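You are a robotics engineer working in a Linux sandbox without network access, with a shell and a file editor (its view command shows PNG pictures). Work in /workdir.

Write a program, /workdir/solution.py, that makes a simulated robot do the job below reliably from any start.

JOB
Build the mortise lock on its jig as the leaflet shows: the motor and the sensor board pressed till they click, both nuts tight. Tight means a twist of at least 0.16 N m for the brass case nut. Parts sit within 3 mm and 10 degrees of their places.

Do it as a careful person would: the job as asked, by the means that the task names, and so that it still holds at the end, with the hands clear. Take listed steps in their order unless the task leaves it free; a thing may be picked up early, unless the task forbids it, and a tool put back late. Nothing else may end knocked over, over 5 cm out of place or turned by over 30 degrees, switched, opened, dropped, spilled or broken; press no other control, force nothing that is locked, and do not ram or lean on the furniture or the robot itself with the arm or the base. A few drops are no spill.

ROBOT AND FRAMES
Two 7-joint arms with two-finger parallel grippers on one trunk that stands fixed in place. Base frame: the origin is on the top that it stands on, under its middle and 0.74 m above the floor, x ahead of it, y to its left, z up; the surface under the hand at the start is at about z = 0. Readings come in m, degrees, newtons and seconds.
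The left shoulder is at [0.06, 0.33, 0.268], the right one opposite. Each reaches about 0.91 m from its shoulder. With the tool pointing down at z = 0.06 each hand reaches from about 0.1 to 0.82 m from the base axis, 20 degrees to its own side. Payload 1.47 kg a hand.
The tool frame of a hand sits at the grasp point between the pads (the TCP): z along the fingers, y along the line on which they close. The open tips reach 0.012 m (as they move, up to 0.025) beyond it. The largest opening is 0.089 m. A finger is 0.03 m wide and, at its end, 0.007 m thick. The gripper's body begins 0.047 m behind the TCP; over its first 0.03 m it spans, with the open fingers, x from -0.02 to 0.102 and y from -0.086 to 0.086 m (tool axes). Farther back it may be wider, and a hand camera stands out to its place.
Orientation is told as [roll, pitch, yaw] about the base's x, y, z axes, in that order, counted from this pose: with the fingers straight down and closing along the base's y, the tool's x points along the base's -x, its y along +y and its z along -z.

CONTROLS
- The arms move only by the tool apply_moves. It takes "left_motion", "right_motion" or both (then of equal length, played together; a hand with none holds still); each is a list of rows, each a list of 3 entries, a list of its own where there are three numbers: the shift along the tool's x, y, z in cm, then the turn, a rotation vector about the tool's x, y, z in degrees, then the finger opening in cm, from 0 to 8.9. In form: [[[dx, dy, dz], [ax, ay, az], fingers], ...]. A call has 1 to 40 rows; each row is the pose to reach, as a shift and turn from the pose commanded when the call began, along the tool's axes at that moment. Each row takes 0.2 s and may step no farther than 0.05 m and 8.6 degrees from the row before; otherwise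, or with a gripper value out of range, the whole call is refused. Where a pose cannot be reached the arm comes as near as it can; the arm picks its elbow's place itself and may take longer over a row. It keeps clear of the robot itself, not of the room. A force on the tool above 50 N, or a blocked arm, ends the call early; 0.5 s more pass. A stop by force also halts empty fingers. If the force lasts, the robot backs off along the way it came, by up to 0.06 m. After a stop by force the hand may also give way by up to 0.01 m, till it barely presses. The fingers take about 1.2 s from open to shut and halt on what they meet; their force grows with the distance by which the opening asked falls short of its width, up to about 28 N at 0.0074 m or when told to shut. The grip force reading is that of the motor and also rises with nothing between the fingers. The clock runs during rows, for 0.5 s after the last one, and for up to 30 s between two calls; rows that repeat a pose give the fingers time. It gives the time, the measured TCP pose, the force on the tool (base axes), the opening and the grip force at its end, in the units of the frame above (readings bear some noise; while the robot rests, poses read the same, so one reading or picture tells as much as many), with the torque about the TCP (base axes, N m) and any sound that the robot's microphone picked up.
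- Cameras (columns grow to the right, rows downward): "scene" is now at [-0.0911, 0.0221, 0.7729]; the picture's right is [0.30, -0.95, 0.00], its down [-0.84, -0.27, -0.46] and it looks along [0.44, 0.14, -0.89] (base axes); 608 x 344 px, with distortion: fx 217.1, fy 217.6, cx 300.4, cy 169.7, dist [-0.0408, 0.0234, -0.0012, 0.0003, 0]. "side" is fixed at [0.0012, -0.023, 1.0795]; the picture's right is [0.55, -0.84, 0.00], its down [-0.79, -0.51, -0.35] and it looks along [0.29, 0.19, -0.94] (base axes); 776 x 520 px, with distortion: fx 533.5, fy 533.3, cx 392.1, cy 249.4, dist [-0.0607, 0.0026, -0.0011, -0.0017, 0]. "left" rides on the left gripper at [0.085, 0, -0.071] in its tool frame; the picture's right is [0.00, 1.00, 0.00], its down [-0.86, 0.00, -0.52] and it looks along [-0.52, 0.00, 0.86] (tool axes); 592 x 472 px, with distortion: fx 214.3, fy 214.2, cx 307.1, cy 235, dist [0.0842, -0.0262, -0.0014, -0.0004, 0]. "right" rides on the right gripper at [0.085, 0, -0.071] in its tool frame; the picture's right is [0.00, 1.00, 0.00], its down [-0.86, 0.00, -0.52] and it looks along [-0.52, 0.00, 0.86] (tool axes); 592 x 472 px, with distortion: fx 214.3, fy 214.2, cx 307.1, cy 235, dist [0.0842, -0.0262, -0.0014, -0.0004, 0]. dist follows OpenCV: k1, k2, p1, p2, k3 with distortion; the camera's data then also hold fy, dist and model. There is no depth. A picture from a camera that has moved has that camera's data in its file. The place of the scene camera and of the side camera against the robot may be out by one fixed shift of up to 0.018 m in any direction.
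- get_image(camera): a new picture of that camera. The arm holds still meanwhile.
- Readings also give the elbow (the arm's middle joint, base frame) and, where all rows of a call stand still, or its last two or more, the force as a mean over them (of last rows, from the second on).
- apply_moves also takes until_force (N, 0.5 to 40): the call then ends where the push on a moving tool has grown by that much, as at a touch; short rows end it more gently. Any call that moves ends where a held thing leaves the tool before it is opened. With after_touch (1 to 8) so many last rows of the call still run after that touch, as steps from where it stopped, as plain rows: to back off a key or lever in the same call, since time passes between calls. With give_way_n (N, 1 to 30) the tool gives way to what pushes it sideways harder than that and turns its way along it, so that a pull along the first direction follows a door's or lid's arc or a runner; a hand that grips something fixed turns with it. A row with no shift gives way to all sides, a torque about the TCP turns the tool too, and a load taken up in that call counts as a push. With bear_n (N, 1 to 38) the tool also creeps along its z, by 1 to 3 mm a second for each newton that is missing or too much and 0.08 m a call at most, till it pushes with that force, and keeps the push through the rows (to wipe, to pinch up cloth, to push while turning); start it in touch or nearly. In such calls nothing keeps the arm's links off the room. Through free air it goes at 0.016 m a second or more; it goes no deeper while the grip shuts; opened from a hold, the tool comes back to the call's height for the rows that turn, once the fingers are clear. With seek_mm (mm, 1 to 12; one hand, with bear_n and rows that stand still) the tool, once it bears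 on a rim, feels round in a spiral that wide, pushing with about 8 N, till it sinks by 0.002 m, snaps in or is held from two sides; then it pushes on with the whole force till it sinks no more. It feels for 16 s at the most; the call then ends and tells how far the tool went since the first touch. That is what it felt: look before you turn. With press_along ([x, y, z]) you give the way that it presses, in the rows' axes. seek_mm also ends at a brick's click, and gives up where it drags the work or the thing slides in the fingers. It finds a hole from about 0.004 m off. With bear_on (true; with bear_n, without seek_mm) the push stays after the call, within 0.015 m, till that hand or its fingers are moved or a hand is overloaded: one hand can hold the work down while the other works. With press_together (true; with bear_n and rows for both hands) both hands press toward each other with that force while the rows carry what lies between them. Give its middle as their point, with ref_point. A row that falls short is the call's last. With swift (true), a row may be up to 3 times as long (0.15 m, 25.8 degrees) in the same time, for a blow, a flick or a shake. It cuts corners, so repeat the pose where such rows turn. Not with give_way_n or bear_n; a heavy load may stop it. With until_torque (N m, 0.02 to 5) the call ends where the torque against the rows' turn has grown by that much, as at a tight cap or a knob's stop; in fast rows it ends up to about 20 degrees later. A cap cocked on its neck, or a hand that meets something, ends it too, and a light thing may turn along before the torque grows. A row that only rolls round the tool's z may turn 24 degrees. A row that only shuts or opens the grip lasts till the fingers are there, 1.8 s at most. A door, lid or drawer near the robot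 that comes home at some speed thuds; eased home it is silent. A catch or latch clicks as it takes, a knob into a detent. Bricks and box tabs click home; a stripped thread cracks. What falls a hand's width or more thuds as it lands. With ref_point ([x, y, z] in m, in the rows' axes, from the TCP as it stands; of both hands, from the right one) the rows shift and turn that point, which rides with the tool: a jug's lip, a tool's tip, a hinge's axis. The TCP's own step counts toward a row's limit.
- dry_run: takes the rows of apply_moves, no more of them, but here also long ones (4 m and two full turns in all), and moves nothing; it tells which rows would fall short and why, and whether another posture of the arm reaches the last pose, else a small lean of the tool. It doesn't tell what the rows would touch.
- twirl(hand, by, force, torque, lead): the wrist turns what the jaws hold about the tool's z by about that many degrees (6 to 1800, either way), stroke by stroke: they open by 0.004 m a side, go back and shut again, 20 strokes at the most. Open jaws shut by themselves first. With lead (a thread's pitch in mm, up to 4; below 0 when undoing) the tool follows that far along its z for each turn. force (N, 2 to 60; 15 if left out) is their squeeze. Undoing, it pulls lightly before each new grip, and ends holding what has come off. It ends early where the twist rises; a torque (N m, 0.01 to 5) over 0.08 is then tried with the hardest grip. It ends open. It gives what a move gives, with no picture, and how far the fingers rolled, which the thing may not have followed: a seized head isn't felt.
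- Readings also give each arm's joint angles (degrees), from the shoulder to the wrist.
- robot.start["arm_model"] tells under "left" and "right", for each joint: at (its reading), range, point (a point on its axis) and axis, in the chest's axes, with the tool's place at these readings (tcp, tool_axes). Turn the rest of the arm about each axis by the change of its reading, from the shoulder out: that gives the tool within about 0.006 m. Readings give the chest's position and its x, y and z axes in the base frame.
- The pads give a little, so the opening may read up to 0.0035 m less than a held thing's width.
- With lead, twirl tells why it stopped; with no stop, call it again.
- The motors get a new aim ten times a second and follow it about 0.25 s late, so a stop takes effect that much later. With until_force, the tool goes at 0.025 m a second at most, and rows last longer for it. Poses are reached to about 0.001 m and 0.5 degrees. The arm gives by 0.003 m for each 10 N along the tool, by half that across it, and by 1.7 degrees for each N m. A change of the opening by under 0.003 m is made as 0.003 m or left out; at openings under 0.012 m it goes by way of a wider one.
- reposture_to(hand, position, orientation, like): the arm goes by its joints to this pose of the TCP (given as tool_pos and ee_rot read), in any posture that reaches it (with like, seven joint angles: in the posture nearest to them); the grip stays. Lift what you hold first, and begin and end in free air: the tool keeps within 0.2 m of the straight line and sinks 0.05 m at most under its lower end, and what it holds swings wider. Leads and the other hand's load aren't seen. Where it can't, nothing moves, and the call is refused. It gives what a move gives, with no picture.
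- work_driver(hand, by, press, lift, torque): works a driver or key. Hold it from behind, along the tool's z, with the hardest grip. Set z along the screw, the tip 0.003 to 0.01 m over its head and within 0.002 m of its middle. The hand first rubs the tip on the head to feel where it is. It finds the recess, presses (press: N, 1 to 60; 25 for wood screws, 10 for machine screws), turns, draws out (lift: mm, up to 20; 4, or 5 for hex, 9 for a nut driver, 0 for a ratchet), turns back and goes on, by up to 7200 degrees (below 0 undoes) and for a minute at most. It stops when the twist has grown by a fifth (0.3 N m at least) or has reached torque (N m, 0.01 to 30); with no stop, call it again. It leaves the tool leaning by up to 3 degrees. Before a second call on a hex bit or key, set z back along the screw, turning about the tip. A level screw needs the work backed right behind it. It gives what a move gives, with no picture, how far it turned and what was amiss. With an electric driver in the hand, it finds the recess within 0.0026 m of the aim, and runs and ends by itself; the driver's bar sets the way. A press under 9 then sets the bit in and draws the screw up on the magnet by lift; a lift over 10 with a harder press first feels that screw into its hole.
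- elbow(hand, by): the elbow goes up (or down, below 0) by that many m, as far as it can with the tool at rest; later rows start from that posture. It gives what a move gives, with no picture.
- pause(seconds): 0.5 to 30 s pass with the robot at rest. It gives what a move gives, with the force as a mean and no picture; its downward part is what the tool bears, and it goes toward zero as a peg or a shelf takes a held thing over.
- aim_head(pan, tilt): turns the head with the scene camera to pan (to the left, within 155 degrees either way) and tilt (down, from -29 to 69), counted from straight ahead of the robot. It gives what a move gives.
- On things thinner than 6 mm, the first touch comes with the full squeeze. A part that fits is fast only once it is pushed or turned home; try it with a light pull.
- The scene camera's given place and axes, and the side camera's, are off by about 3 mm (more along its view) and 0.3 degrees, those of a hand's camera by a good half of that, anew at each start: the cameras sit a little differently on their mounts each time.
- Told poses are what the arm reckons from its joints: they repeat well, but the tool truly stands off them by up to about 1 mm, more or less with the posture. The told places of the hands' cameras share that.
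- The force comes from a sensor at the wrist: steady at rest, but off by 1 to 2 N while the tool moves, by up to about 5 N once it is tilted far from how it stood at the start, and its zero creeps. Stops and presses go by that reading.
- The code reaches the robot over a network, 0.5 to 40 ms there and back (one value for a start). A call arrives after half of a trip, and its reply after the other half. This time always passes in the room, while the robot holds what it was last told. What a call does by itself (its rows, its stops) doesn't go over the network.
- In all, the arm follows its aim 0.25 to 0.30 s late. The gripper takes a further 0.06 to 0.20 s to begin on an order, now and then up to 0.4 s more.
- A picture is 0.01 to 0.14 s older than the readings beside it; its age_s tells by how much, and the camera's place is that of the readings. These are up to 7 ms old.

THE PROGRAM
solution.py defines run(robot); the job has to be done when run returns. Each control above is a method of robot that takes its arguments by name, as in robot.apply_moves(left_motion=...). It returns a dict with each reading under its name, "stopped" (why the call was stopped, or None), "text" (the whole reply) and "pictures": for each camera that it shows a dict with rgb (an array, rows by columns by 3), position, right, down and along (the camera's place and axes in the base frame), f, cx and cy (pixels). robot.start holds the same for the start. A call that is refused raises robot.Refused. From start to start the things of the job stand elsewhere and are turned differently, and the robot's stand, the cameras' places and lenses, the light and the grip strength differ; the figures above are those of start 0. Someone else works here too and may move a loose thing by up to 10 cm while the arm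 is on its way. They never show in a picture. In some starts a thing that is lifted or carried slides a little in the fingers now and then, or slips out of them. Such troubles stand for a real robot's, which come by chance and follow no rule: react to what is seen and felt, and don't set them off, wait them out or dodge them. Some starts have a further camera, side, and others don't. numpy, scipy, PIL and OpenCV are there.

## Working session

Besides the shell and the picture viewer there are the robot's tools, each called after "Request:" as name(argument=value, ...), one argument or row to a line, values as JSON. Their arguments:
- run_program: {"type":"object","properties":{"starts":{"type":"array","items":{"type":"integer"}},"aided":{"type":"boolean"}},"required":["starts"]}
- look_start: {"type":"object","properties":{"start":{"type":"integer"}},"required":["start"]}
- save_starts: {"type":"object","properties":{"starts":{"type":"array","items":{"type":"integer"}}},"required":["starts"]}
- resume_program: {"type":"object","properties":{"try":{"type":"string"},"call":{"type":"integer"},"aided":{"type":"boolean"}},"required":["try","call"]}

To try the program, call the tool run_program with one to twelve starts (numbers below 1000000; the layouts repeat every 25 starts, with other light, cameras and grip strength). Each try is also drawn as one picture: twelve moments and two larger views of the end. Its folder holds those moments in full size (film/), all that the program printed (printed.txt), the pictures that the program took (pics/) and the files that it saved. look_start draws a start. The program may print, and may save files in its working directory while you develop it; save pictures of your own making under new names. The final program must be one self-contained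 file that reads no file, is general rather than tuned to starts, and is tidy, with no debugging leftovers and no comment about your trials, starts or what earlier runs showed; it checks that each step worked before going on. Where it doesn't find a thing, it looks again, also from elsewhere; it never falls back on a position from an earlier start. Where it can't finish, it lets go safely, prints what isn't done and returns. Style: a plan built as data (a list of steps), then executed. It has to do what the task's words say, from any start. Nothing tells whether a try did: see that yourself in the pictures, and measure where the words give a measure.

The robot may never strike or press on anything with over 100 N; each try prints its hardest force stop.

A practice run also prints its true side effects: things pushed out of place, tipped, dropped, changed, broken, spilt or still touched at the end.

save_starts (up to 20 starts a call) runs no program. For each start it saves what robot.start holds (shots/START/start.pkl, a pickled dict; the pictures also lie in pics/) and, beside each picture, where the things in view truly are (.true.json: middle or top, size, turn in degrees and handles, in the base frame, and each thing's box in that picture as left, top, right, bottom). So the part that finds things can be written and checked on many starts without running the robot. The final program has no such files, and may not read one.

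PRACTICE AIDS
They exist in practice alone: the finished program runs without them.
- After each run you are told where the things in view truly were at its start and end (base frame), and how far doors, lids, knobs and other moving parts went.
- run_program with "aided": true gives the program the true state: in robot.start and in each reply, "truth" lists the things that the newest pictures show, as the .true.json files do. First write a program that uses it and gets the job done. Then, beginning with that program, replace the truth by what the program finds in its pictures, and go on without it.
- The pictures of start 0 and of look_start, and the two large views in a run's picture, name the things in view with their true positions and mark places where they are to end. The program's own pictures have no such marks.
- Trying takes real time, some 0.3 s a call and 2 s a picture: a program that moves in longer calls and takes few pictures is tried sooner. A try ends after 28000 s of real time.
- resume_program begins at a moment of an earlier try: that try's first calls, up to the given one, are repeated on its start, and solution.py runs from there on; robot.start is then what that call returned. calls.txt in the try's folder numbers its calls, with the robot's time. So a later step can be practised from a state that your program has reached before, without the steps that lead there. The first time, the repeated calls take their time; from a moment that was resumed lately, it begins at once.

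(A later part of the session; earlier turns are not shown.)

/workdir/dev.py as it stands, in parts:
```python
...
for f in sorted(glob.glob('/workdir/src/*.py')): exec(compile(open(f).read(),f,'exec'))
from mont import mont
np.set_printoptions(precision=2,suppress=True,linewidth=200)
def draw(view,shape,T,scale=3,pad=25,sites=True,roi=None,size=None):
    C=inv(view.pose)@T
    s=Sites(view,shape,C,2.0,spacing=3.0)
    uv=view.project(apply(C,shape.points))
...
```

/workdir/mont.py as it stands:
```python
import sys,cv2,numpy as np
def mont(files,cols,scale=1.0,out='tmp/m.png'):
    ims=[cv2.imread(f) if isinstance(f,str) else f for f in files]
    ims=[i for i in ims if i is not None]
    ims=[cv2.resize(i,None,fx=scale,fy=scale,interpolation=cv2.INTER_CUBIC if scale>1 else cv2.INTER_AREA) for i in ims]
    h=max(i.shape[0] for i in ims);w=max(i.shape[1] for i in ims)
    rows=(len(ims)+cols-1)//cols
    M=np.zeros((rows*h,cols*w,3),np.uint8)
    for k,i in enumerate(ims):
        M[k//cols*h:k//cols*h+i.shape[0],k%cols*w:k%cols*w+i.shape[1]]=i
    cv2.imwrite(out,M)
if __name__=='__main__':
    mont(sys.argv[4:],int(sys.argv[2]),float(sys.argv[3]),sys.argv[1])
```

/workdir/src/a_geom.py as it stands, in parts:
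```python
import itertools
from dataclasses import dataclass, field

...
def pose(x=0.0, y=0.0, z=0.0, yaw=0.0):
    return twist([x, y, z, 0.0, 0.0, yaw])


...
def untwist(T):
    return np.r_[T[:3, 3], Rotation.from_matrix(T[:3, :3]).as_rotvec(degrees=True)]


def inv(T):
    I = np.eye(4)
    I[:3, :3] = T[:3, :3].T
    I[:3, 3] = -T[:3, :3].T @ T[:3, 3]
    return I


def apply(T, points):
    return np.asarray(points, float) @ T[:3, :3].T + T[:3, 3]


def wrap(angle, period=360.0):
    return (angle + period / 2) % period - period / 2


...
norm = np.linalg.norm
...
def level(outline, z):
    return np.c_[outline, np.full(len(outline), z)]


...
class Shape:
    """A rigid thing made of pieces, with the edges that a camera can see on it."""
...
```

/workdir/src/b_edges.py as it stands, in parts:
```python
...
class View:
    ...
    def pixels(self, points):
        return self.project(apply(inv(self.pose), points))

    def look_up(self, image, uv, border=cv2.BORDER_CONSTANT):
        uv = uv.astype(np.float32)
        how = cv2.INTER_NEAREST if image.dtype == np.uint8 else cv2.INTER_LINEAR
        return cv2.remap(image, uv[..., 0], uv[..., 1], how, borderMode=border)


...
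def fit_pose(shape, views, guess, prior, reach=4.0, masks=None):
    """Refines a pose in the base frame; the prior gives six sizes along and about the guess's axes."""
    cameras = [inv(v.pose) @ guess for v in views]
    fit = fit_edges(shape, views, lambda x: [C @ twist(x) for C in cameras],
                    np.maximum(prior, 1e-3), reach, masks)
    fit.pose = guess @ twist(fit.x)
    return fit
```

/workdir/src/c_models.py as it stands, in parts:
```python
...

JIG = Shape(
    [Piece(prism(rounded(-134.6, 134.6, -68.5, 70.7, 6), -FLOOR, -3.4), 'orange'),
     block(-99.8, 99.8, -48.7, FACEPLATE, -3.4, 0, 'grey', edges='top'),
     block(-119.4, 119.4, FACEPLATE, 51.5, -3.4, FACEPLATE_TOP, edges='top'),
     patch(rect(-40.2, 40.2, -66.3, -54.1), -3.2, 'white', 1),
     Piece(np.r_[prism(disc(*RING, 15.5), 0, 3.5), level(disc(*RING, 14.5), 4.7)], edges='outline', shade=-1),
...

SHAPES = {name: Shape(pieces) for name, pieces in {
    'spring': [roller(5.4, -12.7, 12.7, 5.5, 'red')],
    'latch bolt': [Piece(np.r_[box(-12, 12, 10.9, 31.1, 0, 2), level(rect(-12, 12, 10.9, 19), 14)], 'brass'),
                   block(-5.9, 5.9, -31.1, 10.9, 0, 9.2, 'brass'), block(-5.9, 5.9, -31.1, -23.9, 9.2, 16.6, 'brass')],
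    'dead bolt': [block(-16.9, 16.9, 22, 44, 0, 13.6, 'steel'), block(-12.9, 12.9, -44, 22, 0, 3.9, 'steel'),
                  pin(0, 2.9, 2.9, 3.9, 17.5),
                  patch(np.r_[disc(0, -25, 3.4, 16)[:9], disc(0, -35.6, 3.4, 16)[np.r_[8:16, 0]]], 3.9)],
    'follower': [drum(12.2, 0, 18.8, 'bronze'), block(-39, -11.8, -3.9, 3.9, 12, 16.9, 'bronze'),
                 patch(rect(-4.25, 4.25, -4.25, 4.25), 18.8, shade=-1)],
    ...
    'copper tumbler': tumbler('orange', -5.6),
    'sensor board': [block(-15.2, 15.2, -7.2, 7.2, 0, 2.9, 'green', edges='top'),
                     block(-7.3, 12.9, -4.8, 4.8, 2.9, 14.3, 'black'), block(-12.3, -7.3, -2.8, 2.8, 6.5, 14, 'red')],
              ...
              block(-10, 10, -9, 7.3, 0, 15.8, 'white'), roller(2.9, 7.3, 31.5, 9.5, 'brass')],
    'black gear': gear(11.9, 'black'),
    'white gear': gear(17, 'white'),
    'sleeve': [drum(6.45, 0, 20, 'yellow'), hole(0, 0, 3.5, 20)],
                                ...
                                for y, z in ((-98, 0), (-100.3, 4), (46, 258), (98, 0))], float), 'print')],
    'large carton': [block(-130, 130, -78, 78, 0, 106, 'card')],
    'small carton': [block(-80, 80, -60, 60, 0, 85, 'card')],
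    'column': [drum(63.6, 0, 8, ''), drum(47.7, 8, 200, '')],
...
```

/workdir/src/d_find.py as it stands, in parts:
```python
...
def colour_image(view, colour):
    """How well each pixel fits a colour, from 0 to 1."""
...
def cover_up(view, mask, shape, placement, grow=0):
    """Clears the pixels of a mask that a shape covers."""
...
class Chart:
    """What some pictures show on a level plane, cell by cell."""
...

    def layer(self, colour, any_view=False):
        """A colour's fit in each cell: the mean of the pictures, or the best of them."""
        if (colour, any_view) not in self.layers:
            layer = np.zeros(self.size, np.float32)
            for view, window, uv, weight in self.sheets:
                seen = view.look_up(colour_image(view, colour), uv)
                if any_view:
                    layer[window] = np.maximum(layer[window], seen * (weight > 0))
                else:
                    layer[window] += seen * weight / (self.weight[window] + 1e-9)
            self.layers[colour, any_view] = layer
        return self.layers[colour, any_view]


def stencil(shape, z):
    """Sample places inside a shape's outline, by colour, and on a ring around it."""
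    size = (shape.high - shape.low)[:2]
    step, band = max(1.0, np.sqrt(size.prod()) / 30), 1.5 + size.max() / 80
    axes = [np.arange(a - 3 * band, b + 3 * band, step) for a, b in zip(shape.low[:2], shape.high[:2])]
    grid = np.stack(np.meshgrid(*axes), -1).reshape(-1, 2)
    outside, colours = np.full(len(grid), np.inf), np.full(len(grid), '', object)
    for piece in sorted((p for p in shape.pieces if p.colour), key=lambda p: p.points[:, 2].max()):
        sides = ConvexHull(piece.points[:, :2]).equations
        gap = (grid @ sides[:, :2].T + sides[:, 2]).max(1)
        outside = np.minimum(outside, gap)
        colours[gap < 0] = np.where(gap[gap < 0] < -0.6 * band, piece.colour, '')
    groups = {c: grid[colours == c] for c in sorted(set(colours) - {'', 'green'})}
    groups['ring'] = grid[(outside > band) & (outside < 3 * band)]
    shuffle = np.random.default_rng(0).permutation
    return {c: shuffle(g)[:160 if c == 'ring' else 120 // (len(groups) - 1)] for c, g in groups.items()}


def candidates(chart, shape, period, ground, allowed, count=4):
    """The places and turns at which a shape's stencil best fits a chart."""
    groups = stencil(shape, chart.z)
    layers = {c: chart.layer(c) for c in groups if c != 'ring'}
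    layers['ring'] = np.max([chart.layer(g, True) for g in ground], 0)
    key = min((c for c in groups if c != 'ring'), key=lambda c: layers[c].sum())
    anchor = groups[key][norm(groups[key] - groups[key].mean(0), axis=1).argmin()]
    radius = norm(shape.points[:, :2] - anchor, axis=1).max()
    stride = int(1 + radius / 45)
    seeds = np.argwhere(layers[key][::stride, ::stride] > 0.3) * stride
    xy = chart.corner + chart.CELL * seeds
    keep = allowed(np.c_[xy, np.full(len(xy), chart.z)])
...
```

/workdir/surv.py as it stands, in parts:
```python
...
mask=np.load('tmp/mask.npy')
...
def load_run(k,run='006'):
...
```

View /workdir/tmp/m.png

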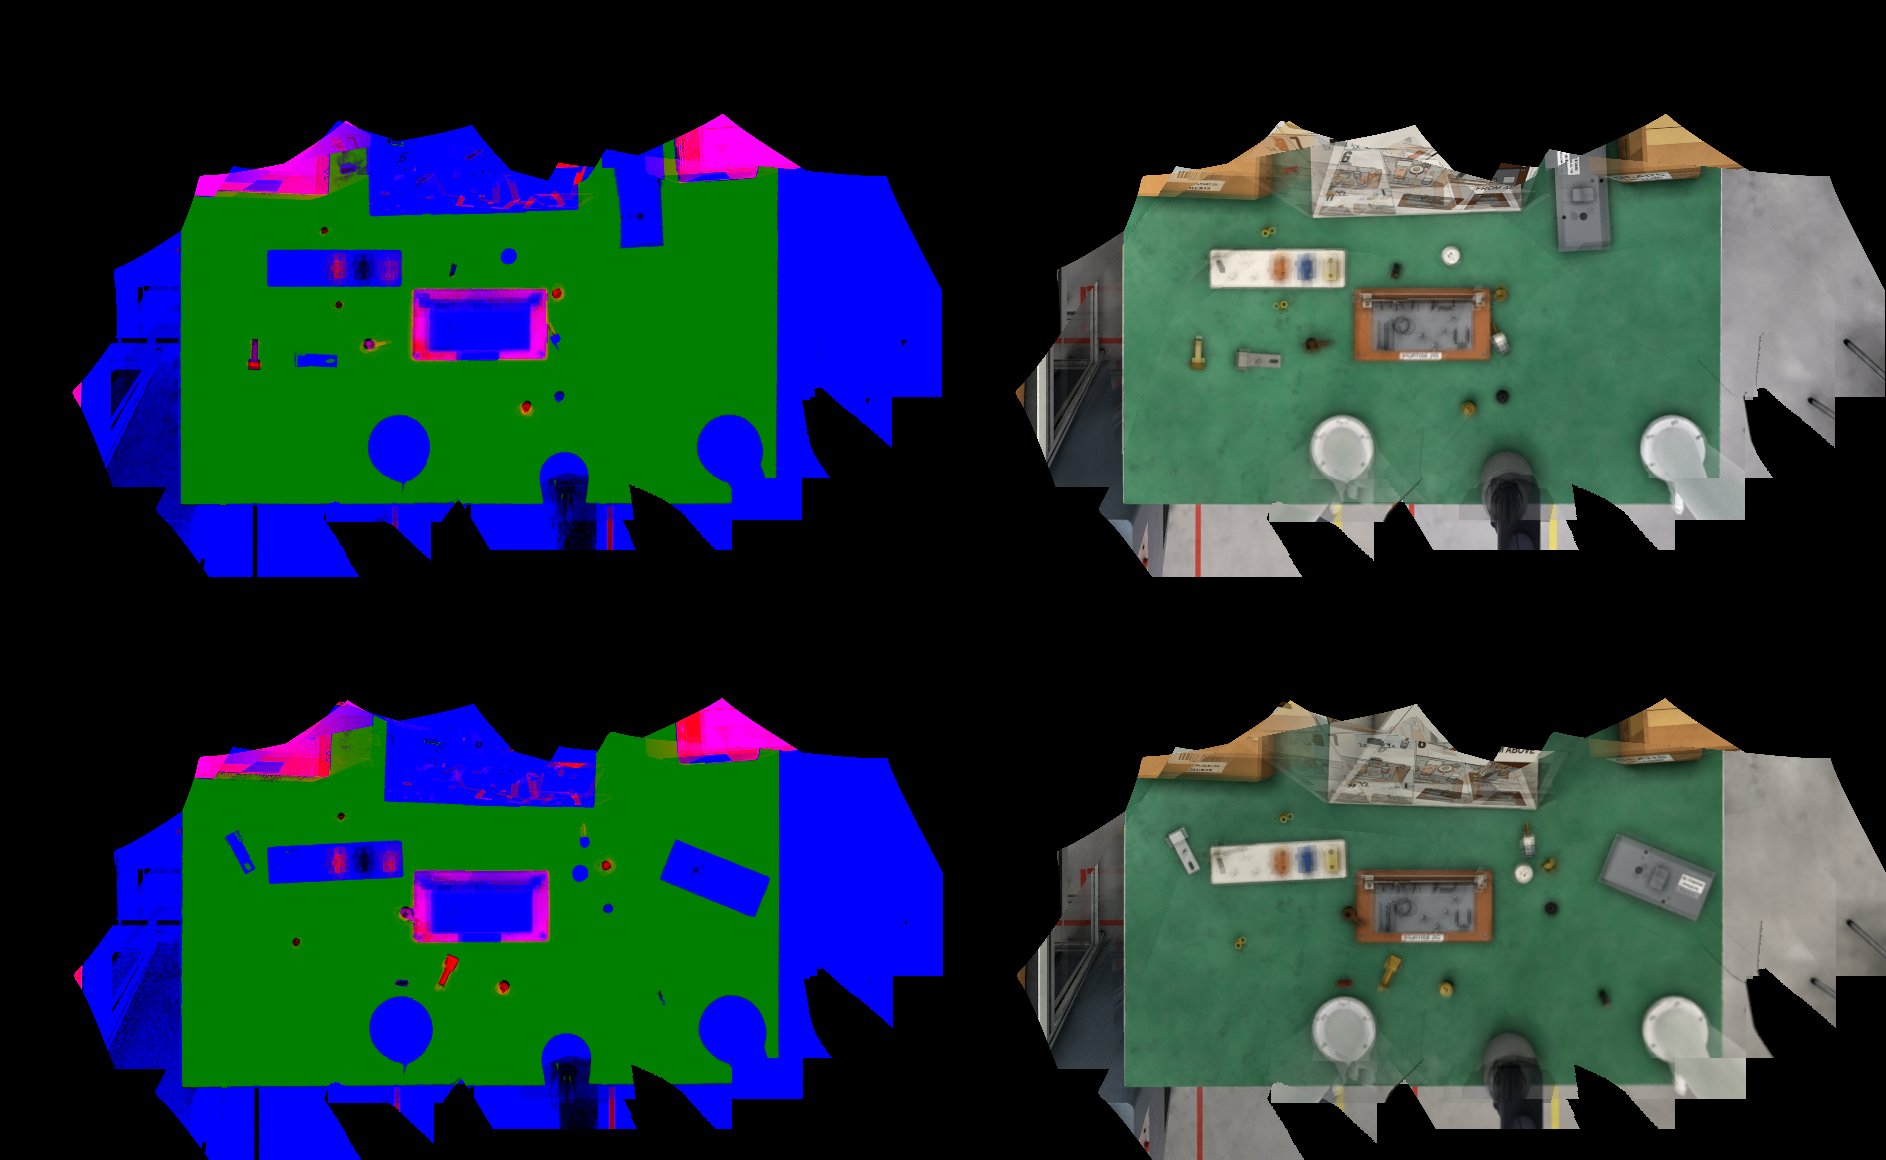

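```bash
cd /workdir && python - <<'EOF'
s=open('src/d_find.py').read()
a=s.index("    layers = {c: chart.layer(c) for c in groups if c != 'ring'}")
s=s[:a]+'''    colours = [c for c in groups if c != 'ring']
    unseen, solid = chart.weight == 0, 1 - 0.8 * chart.layer('mat', True)
    key = min(colours, key=lambda c: chart.layer(c).sum())
    anchor = groups[key][norm(groups[key] - groups[key].mean(0), axis=1).argmin()]
    radius = norm(shape.points[:, :2] - anchor, axis=1).max()
    stride = int(1 + radius / 45)
    likely = ndimage.maximum_filter(chart.layer(key) * solid, 1 if radius < 60 else int(radius / 2)) > 0.25
    seeds = np.argwhere(likely[::stride, ::stride]) * stride
    xy = chart.corner + chart.CELL * seeds
    keep = allowed(np.c_[xy, np.full(len(xy), chart.z)])
    seeds, xy, found = seeds[keep], xy[keep], []
    if not len(seeds):
        return []
    margin = int((radius + 40) / chart.CELL)

    def evidence(fit, doubt, unknown):
        fit = np.pad(np.where(unseen, unknown, fit), margin, constant_values=unknown)
        return np.log(doubt + (1 - doubt) * fit).astype(np.float32).ravel()

    layers = {c: evidence(chart.layer(c) * solid, 0.08, 0.4) / len(colours) for c in colours}
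    layers['ring'] = evidence(np.max([chart.layer(g, True) for g in ground], 0), 0.15, 0.7)
    pitch = np.array([chart.size[1] + 2 * margin, 1])
    start = (seeds + margin) @ pitch
    yaws = np.arange(0, max(period, 1), 15 if radius < 20 else 10 if radius < 60 else 5)
    scores = np.ones((len(yaws), len(seeds)))
    for row, yaw in zip(scores, yaws):
        for c, points in groups.items():
            steps = np.round((points - anchor) @ pose(yaw=yaw)[:2, :2].T / chart.CELL).astype(int) @ pitch
            row *= np.exp(layers[c][start[:, None] + steps].mean(1))
    while len(found) < count and scores.max() > max([0.06] + [0.3 * score for score, _ in found]):
        i, j = np.unravel_index(scores.argmax(), scores.shape)
        found.append((scores[i, j], pose(*xy[j], 0, yaws[i]) @ pose(*-anchor)))
        turned = np.abs(wrap(yaws - yaws[i], max(period, 1))) > 40
        scores[np.ix_(~turned, norm(xy - xy[j], axis=1) < max(10, radius / 2))] = 0
    return found


def clearest(views, shape, placement, count):
    """The pictures that show a thing best."""
    points = apply(placement, shape.points)

    def worth(view):
        ray = points.mean(0) - view.pose[:3, 3]
        return view.look_up(view.free, view.pixels(points)[None]).mean() * ray[2] ** 2 / norm(ray) ** 4

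    return sorted((v for v in views if worth(v) > 0), key=worth, reverse=True)[:count]


@dataclass(eq=False)
class Thing:
    """Something on the table, and how to search for it."""
    name: str
    period: float = 360.0       # the turn after which it looks the same; 0 if it is round
    foot: float = 0.0           # the height at which it rests
    slice: float = 10.0         # a height at which it shows its colours
    ground: tuple = ('mat',)    # the colours around it
    pose: np.ndarray = None

    @property
    def shape(self):
        return SHAPES[self.name]

    def clearance(self, points):
        return self.shape.clearance(apply(inv(self.pose), points))


class Search:
    """Looks for things in one set of pictures."""

    def __init__(self, views):
        self.views, self.charts = views, {}

    def find(self, thing, others):
        """The best fit of a thing that keeps clear of the others, or None."""
        def allowed(points):
            return np.min([other.clearance(points) for other in others], 0) > -3

        if thing.slice not in self.charts:
            self.charts[thing.slice] = Chart(self.views, thing.slice)
        shape, best = thing.shape, (0.0, None)
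        large = (shape.high - shape.low).max() > 150
        prior = [10, 10, 0, 0, 0, 4] if large else [4, 4, 0, 0, 0, 8 if thing.period else 0]
        for score, guess in candidates(self.charts[thing.slice], shape, thing.period, thing.ground, allowed):
            guess[2, 3] = thing.foot
            views = clearest(self.views, shape, guess, 5 if large else 3)
            if views:
                fit = fit_pose(shape, views, guess, prior, 12 if large else 5)
                fit = fit_pose(shape, views, fit.pose, prior, 6 if large else 4)
                middle = apply(fit.pose, [[*(shape.low + shape.high)[:2] / 2, 3]])
                trace('candidate', thing.name, score, fit.match, untwist(fit.pose))
                if score * fit.match ** 2 > best[0] and allowed(middle)[0]:
                    best = (score * fit.match ** 2, fit)
        return best[1] if best[0] > 0.01 else None
'''
open('src/d_find.py','w').write(s)
s=open('src/c_models.py').read()
s=s.replace("JIG = Shape(\n","JIG = (\n").replace("SHAPES = {name: Shape(pieces) for name, pieces in {\n","SHAPES = {name: Shape(pieces) for name, pieces in {\n    'jig': JIG,\n")
open('src/c_models.py','w').write(s)
s=open('dev.py').read()
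s=s.replace("from mont import mont\n","from mont import mont\nJIG=SHAPES['jig']\nTR=[]\ndef trace(*a): TR.append(a)\n")
open('dev.py','w').write(s)
EOF
cat > det0.py <<'EOF'
from surv import *
import time,sys
def things():
    tray=dict(ground=('white','mat'))
    return [Thing('jig',foot=15),Thing('tray',180,slice=6),Thing('cover'),Thing('leaflet',slice=0),Thing('large carton',180,slice=0),Thing('small carton',180,slice=0)]+[Thing(n+' tumbler',foot=16,slice=18,**tray) for n in('brass','blue','copper')]+[Thing('bar',90,8,50,**tray),Thing('dead bolt',slice=6),Thing('latch bolt',slice=6),Thing('motor'),Thing('white gear',0),Thing('nut',0),Thing('nut',0),Thing('follower',slice=14),Thing('black gear',0),Thing('sensor board'),Thing('spring',180,slice=6),Thing('sleeve',0),Thing('sleeve',0)]
for k in map(int,sys.argv[1:]):
    V,tr,J=load_run(k);H=[v for v in V if v.tag=='survey']
    for v in H: v.pose=v.told;v.free=mask.copy()
    t=time.time();known=[Thing('column',pose=pose(60,330)),Thing('column',pose=pose(60,-330)),Thing('pole',pose=pose())]
    for v in H:
        for o in known: cover_up(v,v.free,o.shape,o.pose,2)
    S=Search(H)
    for th in things():
        TR.clear();f=S.find(th,known);name=th.name
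        txt=' '.join(f'({o[2]:.2f},{o[3]:.2f}'+(')' if f and norm(o[4][:2]-f.pose[:2,3])<15 else '*)') for o in TR)
        if not f: print(name,'NONE',txt);continue
        T=th.pose=f.pose;e=min([untwist(inv(T0)@T) for n,T0 in tr if n==name]or[untwist(T)],key=lambda e:norm(e[:2]))
        print(f'{name:15s} err {e[0]:6.1f} {e[1]:6.1f} {wrap(e[5],th.period or 1):6.1f} ',txt)
        known.append(th)
        if th.slice==0:
            for v in H: cover_up(v,v.free,th.shape,T,2)
    print(time.time()-t)
EOF
python det0.py 9 7 1 8
```

```text
9 right [305.36 169.21  15.    -0.13   0.11 -90.18] [-0.04 -1.12  1.42 -0.1   0.15 -0.06] 0.68
9 left [304.36 169.32  15.    -0.17   0.13 -90.09] [-1.73 -0.54 -0.38  0.04  0.01  0.05] 0.69
jig             err  306.3  169.6  -90.1  (0.61,0.61) (0.34,0.04*) (0.33,0.21*)
tray            err  416.6  461.0   89.7  (0.71,0.54) (0.42,0.39*) (0.41,0.35*) (0.41,0.14*)
cover           err    1.2   -1.4   -0.1  (0.70,0.52) (0.66,0.09*) (0.60,0.10*) (0.55,0.09*)
leaflet         err  625.2  183.3  -88.3  (0.56,0.72) (0.55,0.39) (0.54,0.32*) (0.48,0.36*)
large carton    err  644.5  600.8   88.3  (0.46,0.20*) (0.43,0.13*) (0.42,0.42) (0.37,0.45*)
small carton    err  651.1 -301.7  -86.0  (0.57,0.38) (0.45,0.09*) (0.44,0.29*) (0.38,0.07)
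brass tumbler   err   -0.7    1.5   -0.0  (0.70,0.65) (0.64,0.56) (0.44,0.15*) (0.44,0.14*)
blue tumbler    err   -0.7    1.7   -0.0  (0.72,0.68) (0.70,0.58) (0.38,0.41) (0.30,0.42)
copper tumbler  err   -0.4    1.7   -0.1  (0.80,0.67) (0.78,0.55) (0.53,0.12*) (0.49,0.10*)
bar             err   -1.4    0.6    7.1  (0.73,0.55) (0.69,0.17*) (0.64,0.54) (0.62,0.16*)
dead bolt       err    0.3    0.8   -0.8  (0.76,0.60) (0.68,0.35) (0.59,0.19*) (0.58,0.19*)
latch bolt      err    0.6   -0.2   -0.1  (0.66,0.62) (0.40,0.00*) (0.39,0.00*) (0.36,0.00*)
motor           err    2.1    1.4   -1.1  (0.56,0.53)
white gear      err    1.4   -1.1   -0.0  (0.92,0.54) (0.50,0.16*) (0.45,0.14*) (0.41,0.05*)
nut             err   -2.1   -0.1   -0.0  (0.82,0.72) (0.67,0.74*) (0.48,0.52*) (0.45,0.22*)
nut             err   -0.7   -1.5   -0.0  (0.67,0.74) (0.48,0.52*) (0.45,0.22*)
follower        err   -0.1   -1.4    0.3  (0.75,0.57) (0.37,0.35) (0.37,0.35) (0.37,0.38)
black gear      err   -0.9    2.0   -0.0  (0.66,0.58) (0.31,0.09*) (0.31,0.07*) (0.30,0.10*)
sensor board    err  412.8  223.3  -14.5  (0.81,0.54) (0.34,0.24) (0.33,0.19*) (0.31,0.21*)
spring          err    2.0    0.2    0.1  (0.33,0.33*) (0.31,0.71) (0.26,0.18*) (0.22,0.30*)
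sleeve          err   -1.6    1.2   -0.0  (0.57,0.68) (0.42,0.67*) (0.32,0.25*) (0.28,0.23*)
sleeve          err    0.7    1.2   -0.0  (0.45,0.68*) (0.42,0.67) (0.32,0.25*) (0.28,0.23*)
10.48612666130066
7 right [304.53 170.61  15.    -0.03   0.16 -89.81] [-1.47  0.74 -0.5  -0.05  0.15  0.11] 0.59
7 left [304.02 169.76  15.    -0.24   0.28 -90.02] [-1.13 -0.4   0.73 -0.28 -0.06  0.05] 0.64
jig             err  304.1  171.4  -90.0  (0.62,0.66) (0.35,0.02*) (0.35,0.01*) (0.34,0.04*)
tray            err  390.6  463.6  -87.3  (0.66,0.51) (0.42,0.35*) (0.39,0.37*) (0.39,0.12*)
cover           err   -0.8   -0.5   -0.1  (0.91,0.57) (0.64,0.09*) (0.58,0.09*) (0.57,0.40)
leaflet         err  601.6  145.5  -90.9  (0.71,0.40) (0.68,0.28) (0.52,0.42*) (0.48,0.42*)
large carton    err  720.7 -294.0    4.3  (0.46,0.19*) (0.43,0.18*) (0.42,0.23) (0.40,0.03*)
small carton    err  642.0  535.4   -1.7  (0.42,0.25) (0.39,0.26*) (0.38,0.11*) (0.36,0.13*)
brass tumbler   err   -1.5   -1.1   -0.3  (0.82,0.70) (0.73,0.58) (0.57,0.22*) (0.57,0.16*)
blue tumbler    err   -1.3   -0.6   -0.0  (0.79,0.69) (0.73,0.58) (0.38,0.44*) (0.32,0.44)
copper tumbler  err   -0.9   -0.1   -0.5  (0.85,0.69) (0.79,0.56) (0.53,0.14*) (0.49,0.09*)
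bar             err   -1.5   -0.4    7.8  (0.59,0.64) (0.55,0.64) (0.49,0.06*) (0.48,0.28*)
dead bolt       err   -0.5   -0.2   -0.4  (0.84,0.71) (0.78,0.37) (0.62,0.20*) (0.61,0.19*)
latch bolt      err   -0.3   -1.1   -0.5  (0.79,0.57) (0.43,0.17*) (0.43,0.22) (0.40,0.16*)
motor           err   -1.6   -0.1    1.6  (0.79,0.54) (0.32,0.46*) (0.29,0.03*) (0.29,0.16*)
white gear      err    0.5    0.8    0.0  (0.96,0.62) (0.44,0.14*) (0.41,0.12*) (0.41,0.05*)
nut             err   -1.3    0.5    0.0  (0.78,0.65) (0.74,0.62*) (0.58,0.27*) (0.39,0.48*)
nut             err   -0.8   -0.2   -0.0  (0.74,0.62) (0.58,0.27*) (0.39,0.48*) (0.39,0.29*)
follower NONE (0.53,0.10*) (0.49,0.06*) (0.49,0.10*) (0.46,0.12*)
black gear      err   -0.7    0.8    0.0  (0.60,0.52) (0.31,0.14*) (0.25,0.17*) (0.25,0.07*)
sensor board    err    0.8    0.4   -1.1  (0.62,0.47) (0.38,0.21*) (0.34,0.29*) (0.34,0.17*)
spring          err    0.5   -1.7    1.0  (0.74,0.61) (0.31,0.27*) (0.30,0.25) (0.29,0.36)
sleeve          err   -0.1    1.7   -0.0  (0.48,0.83) (0.46,0.76*) (0.38,0.22*) (0.37,0.21*)
sleeve          err    1.1    0.1    0.0  (0.46,0.76) (0.42,0.83*) (0.38,0.22*) (0.37,0.21*)
10.018306970596313
1 right [303.07 169.18  15.    -0.11   0.21 -90.02] [ 1.24 -0.26 -0.39 -0.06 -0.23 -0.19] 0.56
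1 left [303.82 169.49  15.    -0.2    0.15 -90.  ] [-0.34 -1.97  0.41 -0.04 -0.07 -0.05] 0.66
jig             err  306.3  169.8  -90.0  (0.68,0.48) (0.35,0.04*) (0.35,0.03*) (0.35,0.03*)
tray            err  394.4  478.3   79.4  (0.69,0.49) (0.42,0.41*) (0.40,0.15*) (0.39,0.04*)
cover           err    1.0   -0.0    0.1  (0.95,0.50) (0.64,0.08*) (0.62,0.35) (0.58,0.09*)
leaflet         err  622.1  216.5  -91.1  (0.55,0.75) (0.54,0.30) (0.54,0.29*) (0.49,0.33*)
large carton    err  680.4 -341.6  -84.5  (0.45,0.19) (0.43,0.14*) (0.41,0.10*) (0.36,0.06*)
small carton    err  630.2  655.3   85.6  (0.40,0.12*) (0.37,0.22*) (0.37,0.23) (0.36,0.13*)
brass tumbler   err   -1.0    1.0    0.9  (0.90,0.57) (0.83,0.51) (0.50,0.38*) (0.47,0.02*)
blue tumbler    err   -1.6    1.5   -0.3  (0.73,0.43) (0.73,0.48) (0.36,0.33*) (0.32,0.34)
copper tumbler  err   -1.2    1.3    0.5  (0.80,0.44) (0.79,0.52) (0.54,0.14*) (0.50,0.19*)
bar             err   -0.4    0.7    0.7  (0.72,0.55) (0.72,0.55) (0.47,0.08*) (0.46,0.11*)
dead bolt       err    0.9    1.3    0.4  (0.81,0.59) (0.68,0.35) (0.66,0.16*) (0.64,0.19*)
latch bolt      err    2.0   -0.3    0.1  (0.73,0.58) (0.42,0.20*) (0.40,0.67*) (0.37,0.22)
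motor           err    1.9   -0.3    1.9  (0.83,0.46) (0.31,0.55*) (0.28,0.10*) (0.28,0.06*)
white gear      err    0.6   -0.7    0.0  (0.94,0.56) (0.45,0.14*) (0.40,0.06*) (0.39,0.13*)
nut             err   -0.9   -0.9    0.0  (0.88,0.46*) (0.85,0.50) (0.56,0.36*) (0.54,0.13*)
nut             err    0.7    1.3    0.0  (0.88,0.46) (0.56,0.36*) (0.54,0.13*) (0.39,0.22*)
follower        err    0.4    1.8    5.8  (0.75,0.36) (0.46,0.16*) (0.42,0.05*) (0.42,0.14*)
black gear      err    0.4    0.7   -0.0  (0.66,0.46) (0.31,0.12*) (0.30,0.09*) (0.28,0.10*)
sensor board    err  304.7   -2.0 -141.9  (0.73,0.37) (0.41,0.09*) (0.38,0.16*) (0.37,0.14*)
spring          err   -1.3   -0.8    0.7  (0.84,0.61) (0.34,0.40) (0.33,0.26) (0.29,0.34)
sleeve          err    1.3    0.6    0.0  (0.52,0.64*) (0.48,0.77) (0.34,0.25*) (0.33,0.13*)
sleeve          err    0.6   -1.8    0.0  (0.52,0.64) (0.36,0.77*) (0.34,0.25*) (0.33,0.13*)
10.21562910079956
8 right [303.73 168.95  15.    -0.08   0.14 -89.94] [-0.48 -0.55 -2.5  -0.22 -0.07 -0.11] 0.65
8 left [303.72 169.7   15.    -0.16   0.24 -89.99] [ 0.65 -1.29  3.07 -0.14  0.07  0.11] 0.64
jig             err  303.4  169.9  -90.0  (0.77,0.48) (0.35,0.02*) (0.35,0.02*) (0.34,0.02*)
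tray            err  406.2  462.4   89.2  (0.71,0.35) (0.43,0.39*) (0.42,0.43*) (0.41,0.20*)
cover           err    0.6   -0.1    0.1  (0.84,0.54) (0.63,0.06*) (0.61,0.38) (0.57,0.09*)
leaflet         err  621.1  139.3  -90.4  (0.64,0.14) (0.63,0.65) (0.54,0.38*) (0.49,0.43*)
large carton    err  642.0  597.6   87.9  (0.45,0.22*) (0.42,0.14*) (0.42,0.41) (0.38,0.42*)
small carton    err  651.2 -301.5  -85.9  (0.60,0.55) (0.46,0.22*) (0.42,0.08) (0.39,0.35*)
brass tumbler   err    0.4   -1.3   -0.3  (0.74,0.55) (0.69,0.47) (0.47,0.14*) (0.46,0.18*)
blue tumbler    err    0.6   -2.2   -0.0  (0.78,0.54) (0.76,0.47) (0.45,0.34) (0.35,0.18)
copper tumbler  err    1.2   -1.9   -0.4  (0.83,0.60) (0.81,0.50) (0.56,0.18*) (0.56,0.10*)
bar             err    1.6   -0.8    9.6  (0.70,0.43) (0.65,0.49) (0.50,0.11*) (0.49,0.15*)
dead bolt       err   -0.2    1.5   -0.0  (0.84,0.51) (0.71,0.26) (0.63,0.20*) (0.58,0.21*)
latch bolt      err   -1.0   -1.3    0.3  (0.83,0.59) (0.47,0.23) (0.39,0.00*)
motor           err    0.8    0.3   -0.4  (0.77,0.63) (0.30,0.15*)
white gear      err    0.6    1.5    0.0  (0.94,0.66) (0.45,0.14*) (0.41,0.05*) (0.38,0.05*)
nut             err   -1.1   -1.3    0.0  (0.77,0.63) (0.71,0.61*) (0.63,0.17*) (0.52,0.43*)
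nut             err    0.5   -1.1   -0.0  (0.71,0.61) (0.63,0.17*) (0.52,0.43*) (0.37,0.22*)
follower        err   -3.0    1.0   -0.1  (0.70,0.49) (0.38,0.30) (0.37,0.30) (0.36,0.30)
black gear      err    1.8   -1.9    0.0  (0.55,0.48) (0.31,0.08*) (0.31,0.10*) (0.31,0.10*)
sensor board    err   -0.7    0.2    0.8  (0.76,0.55) (0.40,0.12*) (0.39,0.13*) (0.37,0.14*)
spring          err    0.0    1.0    0.8  (0.80,0.60) (0.31,0.61) (0.31,0.38) (0.29,0.17)
sleeve          err    1.7   -0.6    0.0  (0.58,0.27*) (0.50,0.18*) (0.50,0.69) (0.42,0.65*)
sleeve          err   -1.3   -1.1    0.0  (0.58,0.27*) (0.50,0.18*) (0.42,0.65) (0.41,0.69*)
10.467596769332886
```

```bash
cd /workdir && python - <<'EOF'
s=open('src/d_find.py').read()
a=s.index("def stencil(")
s=s[:a]+'''@functools.cache
def stencil(shape):
    """Sample points on a shape's top, by colour, and on a ring around it."""
    size = (shape.high - shape.low)[:2]
    step, band = max(1.0, np.sqrt(size.prod()) / 30), 1.5 + size.max() / 80
    axes = [np.arange(a - 3 * band, b + 3 * band, step) for a, b in zip(shape.low[:2], shape.high[:2])]
    grid = level(np.stack(np.meshgrid(*axes), -1).reshape(-1, 2), 0.0)
    outside, colours = np.full(len(grid), np.inf), np.full(len(grid), '', object)
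    for piece in sorted((p for p in shape.pieces if p.colour or p.flat), key=lambda p: p.points[:, 2].max()):
        if np.ptp(piece.points[:, :2], axis=0).min() > 0:
            sides = ConvexHull(piece.points[:, :2]).equations
            gap = (grid[:, :2] @ sides[:, :2].T + sides[:, 2]).max(1)
            outside = np.minimum(outside, gap)
            colours[gap < 0] = np.where(gap[gap < 0] < -0.6 * band, piece.colour, '')
            grid[gap < 0, 2] = piece.points[:, 2].max()
    groups = {c: grid[colours == c] for c in sorted(set(colours) - {'', 'green'})}
    shuffle = np.random.default_rng(0).permutation
    ring = grid[(outside > band) & (outside < 3 * band)]
    return {c: shuffle(g)[:120 // len(groups)] for c, g in groups.items()}, shuffle(ring)[:160]


def colour_match(views, shape, placement):
    """How well a shape's top shows its colours at this pose, from 0 to 1."""
    shares = []
    for colour, points in stencil(shape)[0].items():
        fit, count = 0.0, 0
        for view in views:
            uv = view.pixels(apply(placement, points))[None]
            seen = view.look_up(view.free, uv) > 0
            fit += view.look_up(colour_image(view, colour), uv)[seen].sum()
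            count += seen.sum()
        shares.append((fit + 0.5) / (count + 2))
    return float(np.exp(np.mean(np.log(shares))))


def clearest(views, shape, placement, count):
    """The pictures that show a thing best."""
    points = apply(placement, shape.points)

    def worth(view):
        ray = points.mean(0) - view.pose[:3, 3]
        return view.look_up(view.free, view.pixels(points)[None]).mean() * ray[2] ** 2 / norm(ray) ** 4

    return sorted((v for v in views if worth(v) > 0), key=worth, reverse=True)[:count]


@dataclass(eq=False)
class Thing:
    """Something on the table, and how to search for it."""
    name: str
    period: float = 360.0       # the turn after which it looks the same; 0 if it is round
    slice: float = 10.0         # a height at which it shows its colours
    foot: float = 0.0           # the height at which it rests
    ground: tuple = ('mat',)    # the colours around it
    berth: float = 0.0          # how much further than usual a hand keeps away from it
    pose: np.ndarray = None

    @property
    def shape(self):
        return SHAPES[self.name]

    @property
    def large(self):
        return (self.shape.high - self.shape.low).max() > 150

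    def clearance(self, points):
        return self.shape.clearance(apply(inv(self.pose), points))


class Search:
    """Looks for things in one set of pictures."""

    def __init__(self, views):
        self.views, self.charts = views, {}

    def find(self, thing, others):
        """The best fit of a thing that keeps clear of the others, or None."""
        if thing.slice not in self.charts:
            self.charts[thing.slice] = Chart(self.views, thing.slice)
        chart, shape, best = self.charts[thing.slice], thing.shape, (0.0, None)
        prior, reach = ([10, 10, 0, 0, 0, 4], 12) if thing.large else ([4, 4, 0, 0, 0, 8 if thing.period else 0], 6)
        for score, guess in self._candidates(chart, thing, chart.taken(others)):
            guess[2, 3] = thing.foot
            views = clearest(self.views, shape, guess, 6 if thing.large else 3)
            if not views:
                continue
            fit = fit_pose(shape, views, guess, prior, reach)
            fit = fit_pose(shape, views, fit.pose, prior, reach / 2 + 1)
            middle = apply(fit.pose, [[*(shape.low + shape.high)[:2] / 2, shape.high[2] / 2]])
            colour = colour_match(views, shape, fit.pose) if thing.slice else 1.0
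            trace('candidate', thing.name, score, fit.match, colour, untwist(fit.pose))
            if score * colour * fit.match ** 2 > best[0] and min(o.clearance(middle)[0] for o in others) > 0:
                best = (score * colour * fit.match ** 2, fit)
        return best[1] if best[0] > (0.01 if thing.large else 0.035) else None

    @staticmethod
    def _candidates(chart, thing, taken):
        """The places and turns at which a thing's stencil best fits a chart."""
        groups, ring = stencil(thing.shape)
        unknown, solid = taken | (chart.weight == 0), 1 - 0.8 * chart.layer('mat', True)
        key = min(groups, key=lambda c: chart.layer(c).sum())
        anchor = groups[key][norm(groups[key] - groups[key].mean(0), axis=1).argmin(), :2]
        radius = norm(thing.shape.points[:, :2] - anchor, axis=1).max()
        stride, margin = int(1 + radius / 45), int((radius + 40) / chart.CELL)
        likely = (chart.layer(key) * solid > 0.25) & ~taken & chart.table
        likely = ndimage.maximum_filter(likely, int(radius / 2) if thing.large else 1)
        seeds = np.argwhere(likely[::stride, ::stride]) * stride
        if not len(seeds):
            return []

        def evidence(fit, doubt, blind):
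            fit = np.pad(np.where(unknown, blind, fit), margin, constant_values=blind)
            return np.log(doubt + (1 - doubt) * fit).astype(np.float32).ravel()

        tests = [(points, evidence(chart.layer(c) * solid, 0.08, 0.3) / len(groups)) for c, points in groups.items()]
        tests.append((ring, evidence(np.max([chart.layer(g, True) for g in thing.ground], 0), 0.15, 0.6)))
        pitch = np.array([chart.size[1] + 2 * margin, 1])
        start, xy, period = (seeds + margin) @ pitch, chart.corner + chart.CELL * seeds, max(thing.period, 1)
        yaws = np.arange(0, period, 15 if radius < 20 else 10 if radius < 60 else 5)
        scores, found = np.ones((len(yaws), len(seeds))), []
        for row, yaw in zip(scores, yaws):
            for points, layer in tests:
                steps = np.round((points[:, :2] - anchor) @ pose(yaw=yaw)[:2, :2].T / chart.CELL).astype(int)
                row *= np.exp(layer[start[:, None] + steps @ pitch].mean(1))
        while len(found) < 6 and scores.max() > max([0.1] + [0.55 * score for score, _ in found]):
            i, j = np.unravel_index(scores.argmax(), scores.shape)
            found.append((scores[i, j], pose(*xy[j], 0, yaws[i]) @ pose(*-anchor)))
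            alike = np.abs(wrap(yaws - yaws[i], period)) < 40
            scores[np.ix_(alike, norm(xy - xy[j], axis=1) < max(10, radius / 2))] = 0
        return found
'''
s=s.replace('''    def layer(self, colour, any_view=False):''','''    @functools.cached_property
    def table(self):
        """The cells within the outline of the mat."""
        mat = ndimage.binary_opening(self.layer('mat', True) > 0.6, iterations=3)
        inside = np.zeros(self.size, np.uint8)
        if mat.any():
            cv2.fillConvexPoly(inside, cv2.convexHull(np.argwhere(mat)[:, ::-1].astype(np.int32)), 1)
        return inside > 0

    def taken(self, things):
        """The cells that known things fill."""
        cells = np.zeros(self.size, np.uint8)
        for thing in things:
            for piece in thing.shape.solids:
                points = apply(thing.pose, piece.points)
                if points[:, 2].max() > self.z - 4:
                    outline = np.round((points[:, :2] - self.corner) / self.CELL).astype(np.int32)
                    cv2.fillConvexPoly(cells, cv2.convexHull(outline[:, ::-1].copy()), 1)
        return cells > 0

    def layer(self, colour, any_view=False):''')
open('src/d_find.py','w').write(s)
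s=open('src/a_geom.py').read()
s=s.replace("import itertools\n","import functools\nimport itertools\n")
open('src/a_geom.py','w').write(s)
s=open('det0.py').read()
s=s.replace("Thing('bar',90,8,50,","Thing('bar',90,50,8,").replace("({o[2]:.2f},{o[3]:.2f}'","({o[2]:.2f},{o[3]:.2f},{o[4]:.2f}'").replace("o[4][:2]","o[5][:2]").replace("for o in TR)","for o in sorted(TR,key=lambda o:-o[2]*o[4]*o[3]**2)[:3])")
open('det0.py','w').write(s)
EOF
python det0.py 9 7 | cut -c1-110; python det0.py 1 8 | grep -E "carton|NONE"
```

```text
9 right [305.36 169.21  15.    -0.13   0.11 -90.18] [-0.04 -1.12  1.42 -0.1   0.15 -0.06] 0.68
9 left [304.36 169.32  15.    -0.17   0.13 -90.09] [-1.73 -0.54 -0.38  0.04  0.01  0.05] 0.69
jig             err  306.2  169.7  -90.1  (0.61,0.58,0.82)
tray            err  416.5  461.0   89.7  (0.71,0.52,0.76)
cover           err    1.2   -1.3   -0.2  (0.65,0.53,0.85) (0.47,0.16,0.67*) (0.62,0.09,0.86*)
leaflet         err  625.0  183.2  -88.2  (0.49,0.66,1.00) (0.40,0.42,1.00*) (0.48,0.36,1.00)
large carton    err  679.8 -360.1  -82.5  (0.38,0.21,1.00) (0.34,0.21,1.00*) (0.34,0.20,1.00*)
small carton    err  642.5  535.4   -2.1  (0.36,0.28,1.00) (0.33,0.29,1.00*) (0.29,0.25,1.00*)
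brass tumbler   err   -0.7    1.5   -0.0  (0.72,0.65,0.77) (0.68,0.56,0.68) (0.45,0.26,0.58)
blue tumbler    err   -0.7    1.7   -0.1  (0.90,0.68,0.95) (0.74,0.58,0.84)
copper tumbler  err   -0.4    1.7   -0.1  (0.94,0.67,0.98) (0.80,0.55,0.91)
bar             err   -1.4    0.6    7.1  (0.73,0.54,0.62) (0.64,0.55,0.62) (0.44,0.22,0.31*)
dead bolt       err    0.4    0.8   -0.8  (0.79,0.60,0.97) (0.73,0.35,0.86)
latch bolt      err    0.6   -0.2   -0.1  (0.67,0.62,0.68) (0.47,0.29,0.63*) (0.40,0.28,0.60*)
motor           err    2.1    1.4   -1.0  (0.70,0.53,0.88)
white gear      err    1.4   -1.1   -0.0  (0.96,0.54,0.99)
nut             err   -2.1   -0.1   -0.0  (0.87,0.72,0.99) (0.79,0.74,0.99*)
nut             err   -0.7   -1.5   -0.0  (0.79,0.74,0.99) (0.47,0.52,0.78*)
follower        err   -0.1   -1.4    0.2  (0.80,0.58,0.86)
black gear      err   -0.9    2.0   -0.0  (0.67,0.58,0.93)
sensor board    err  412.8  223.3  -14.5  (0.81,0.54,0.75)
spring          err    2.0    0.3    0.1  (0.31,0.58,0.71) (0.20,0.15,0.20*)
sleeve          err   -1.6    1.2   -0.0  (0.58,0.68,0.88) (0.41,0.67,0.85*)
sleeve          err    0.7    1.2   -0.0  (0.41,0.67,0.85)
8.835181474685669
7 right [304.53 170.61  15.    -0.03   0.16 -89.81] [-1.47  0.74 -0.5  -0.05  0.15  0.11] 0.59
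7 left [304.02 169.76  15.    -0.24   0.28 -90.02] [-1.13 -0.4   0.73 -0.28 -0.06  0.05] 0.64
jig             err  304.0  171.4  -89.9  (0.62,0.63,0.82)
tray            err  390.6  463.5  -87.3  (0.66,0.49,0.78)
cover           err   -0.8   -0.5   -0.1  (0.89,0.57,0.96) (0.58,0.40,0.52) (0.51,0.15,0.78*)
leaflet         err  601.5  145.5  -91.0  (0.65,0.40,1.00) (0.40,0.49,1.00*) (0.44,0.41,1.00*)
large carton    err  639.2  515.0   87.9  (0.32,0.40,1.00) (0.34,0.20,1.00*) (0.38,0.19,1.00*)
small carton    err  650.2 -300.8  -85.9  (0.55,0.31,1.00) (0.40,0.25,1.00*) (0.31,0.27,1.00*)
brass tumbler   err   -1.5   -1.1   -0.3  (0.85,0.70,0.90) (0.80,0.58,0.82) (0.57,0.25,0.79*)
blue tumbler    err   -1.3   -0.6   -0.0  (0.95,0.69,0.97) (0.79,0.58,0.88)
copper tumbler  err   -0.9   -0.1   -0.4  (0.97,0.69,0.99) (0.81,0.56,0.91)
bar             err   -1.5   -0.4    8.0  (0.59,0.64,0.65) (0.55,0.64,0.65) (0.43,0.35,0.21*)
dead bolt       err   -0.5   -0.2   -0.4  (0.92,0.71,1.00) (0.76,0.37,0.88)
latch bolt      err   -0.2   -1.1   -0.5  (0.78,0.57,0.99) (0.43,0.23,0.74)
motor           err   -1.6   -0.1    1.6  (0.79,0.54,0.94)
white gear      err    0.5    0.8    0.0  (0.98,0.62,1.00)
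nut             err   -1.3    0.5    0.0  (0.74,0.65,0.99) (0.72,0.62,0.99*) (0.43,0.48,0.82*)
nut             err   -0.8   -0.2   -0.0  (0.72,0.62,0.99) (0.43,0.48,0.82*)
follower        err    1.5    1.2   -1.1  (0.52,0.58,0.95) (0.48,0.38,0.88) (0.30,0.40,0.60)
black gear      err   -0.7    0.8    0.0  (0.58,0.52,0.93)
sensor board    err    0.8    0.3   -1.7  (0.62,0.47,0.36) (0.34,0.30,0.18*)
spring          err    0.5   -1.7    1.1  (0.74,0.61,0.61)
sleeve          err   -0.1    1.7   -0.0  (0.49,0.83,0.88) (0.45,0.76,0.91*) (0.33,0.20,0.79*)
sleeve          err    1.1    0.1    0.0  (0.45,0.76,0.91) (0.33,0.20,0.79*) (0.28,0.19,0.52*)
8.445108413696289
large carton    err  644.3  604.9   88.0  (0.32,0.51,1.00) (0.33,0.47,1.00*) (0.37,0.19,1.00*)
small carton    err  650.5 -300.9  -85.9  (0.54,0.40,1.00) (0.34,0.23,1.00*) (0.40,0.19,1.00*)
large carton    err  642.0  597.6   87.9  (0.34,0.41,1.00) (0.31,0.33,1.00*) (0.37,0.23,1.00*)
small carton    err  651.2 -301.5  -85.9  (0.54,0.55,1.00) (0.34,0.29,1.00*) (0.41,0.24,1.00*)
```

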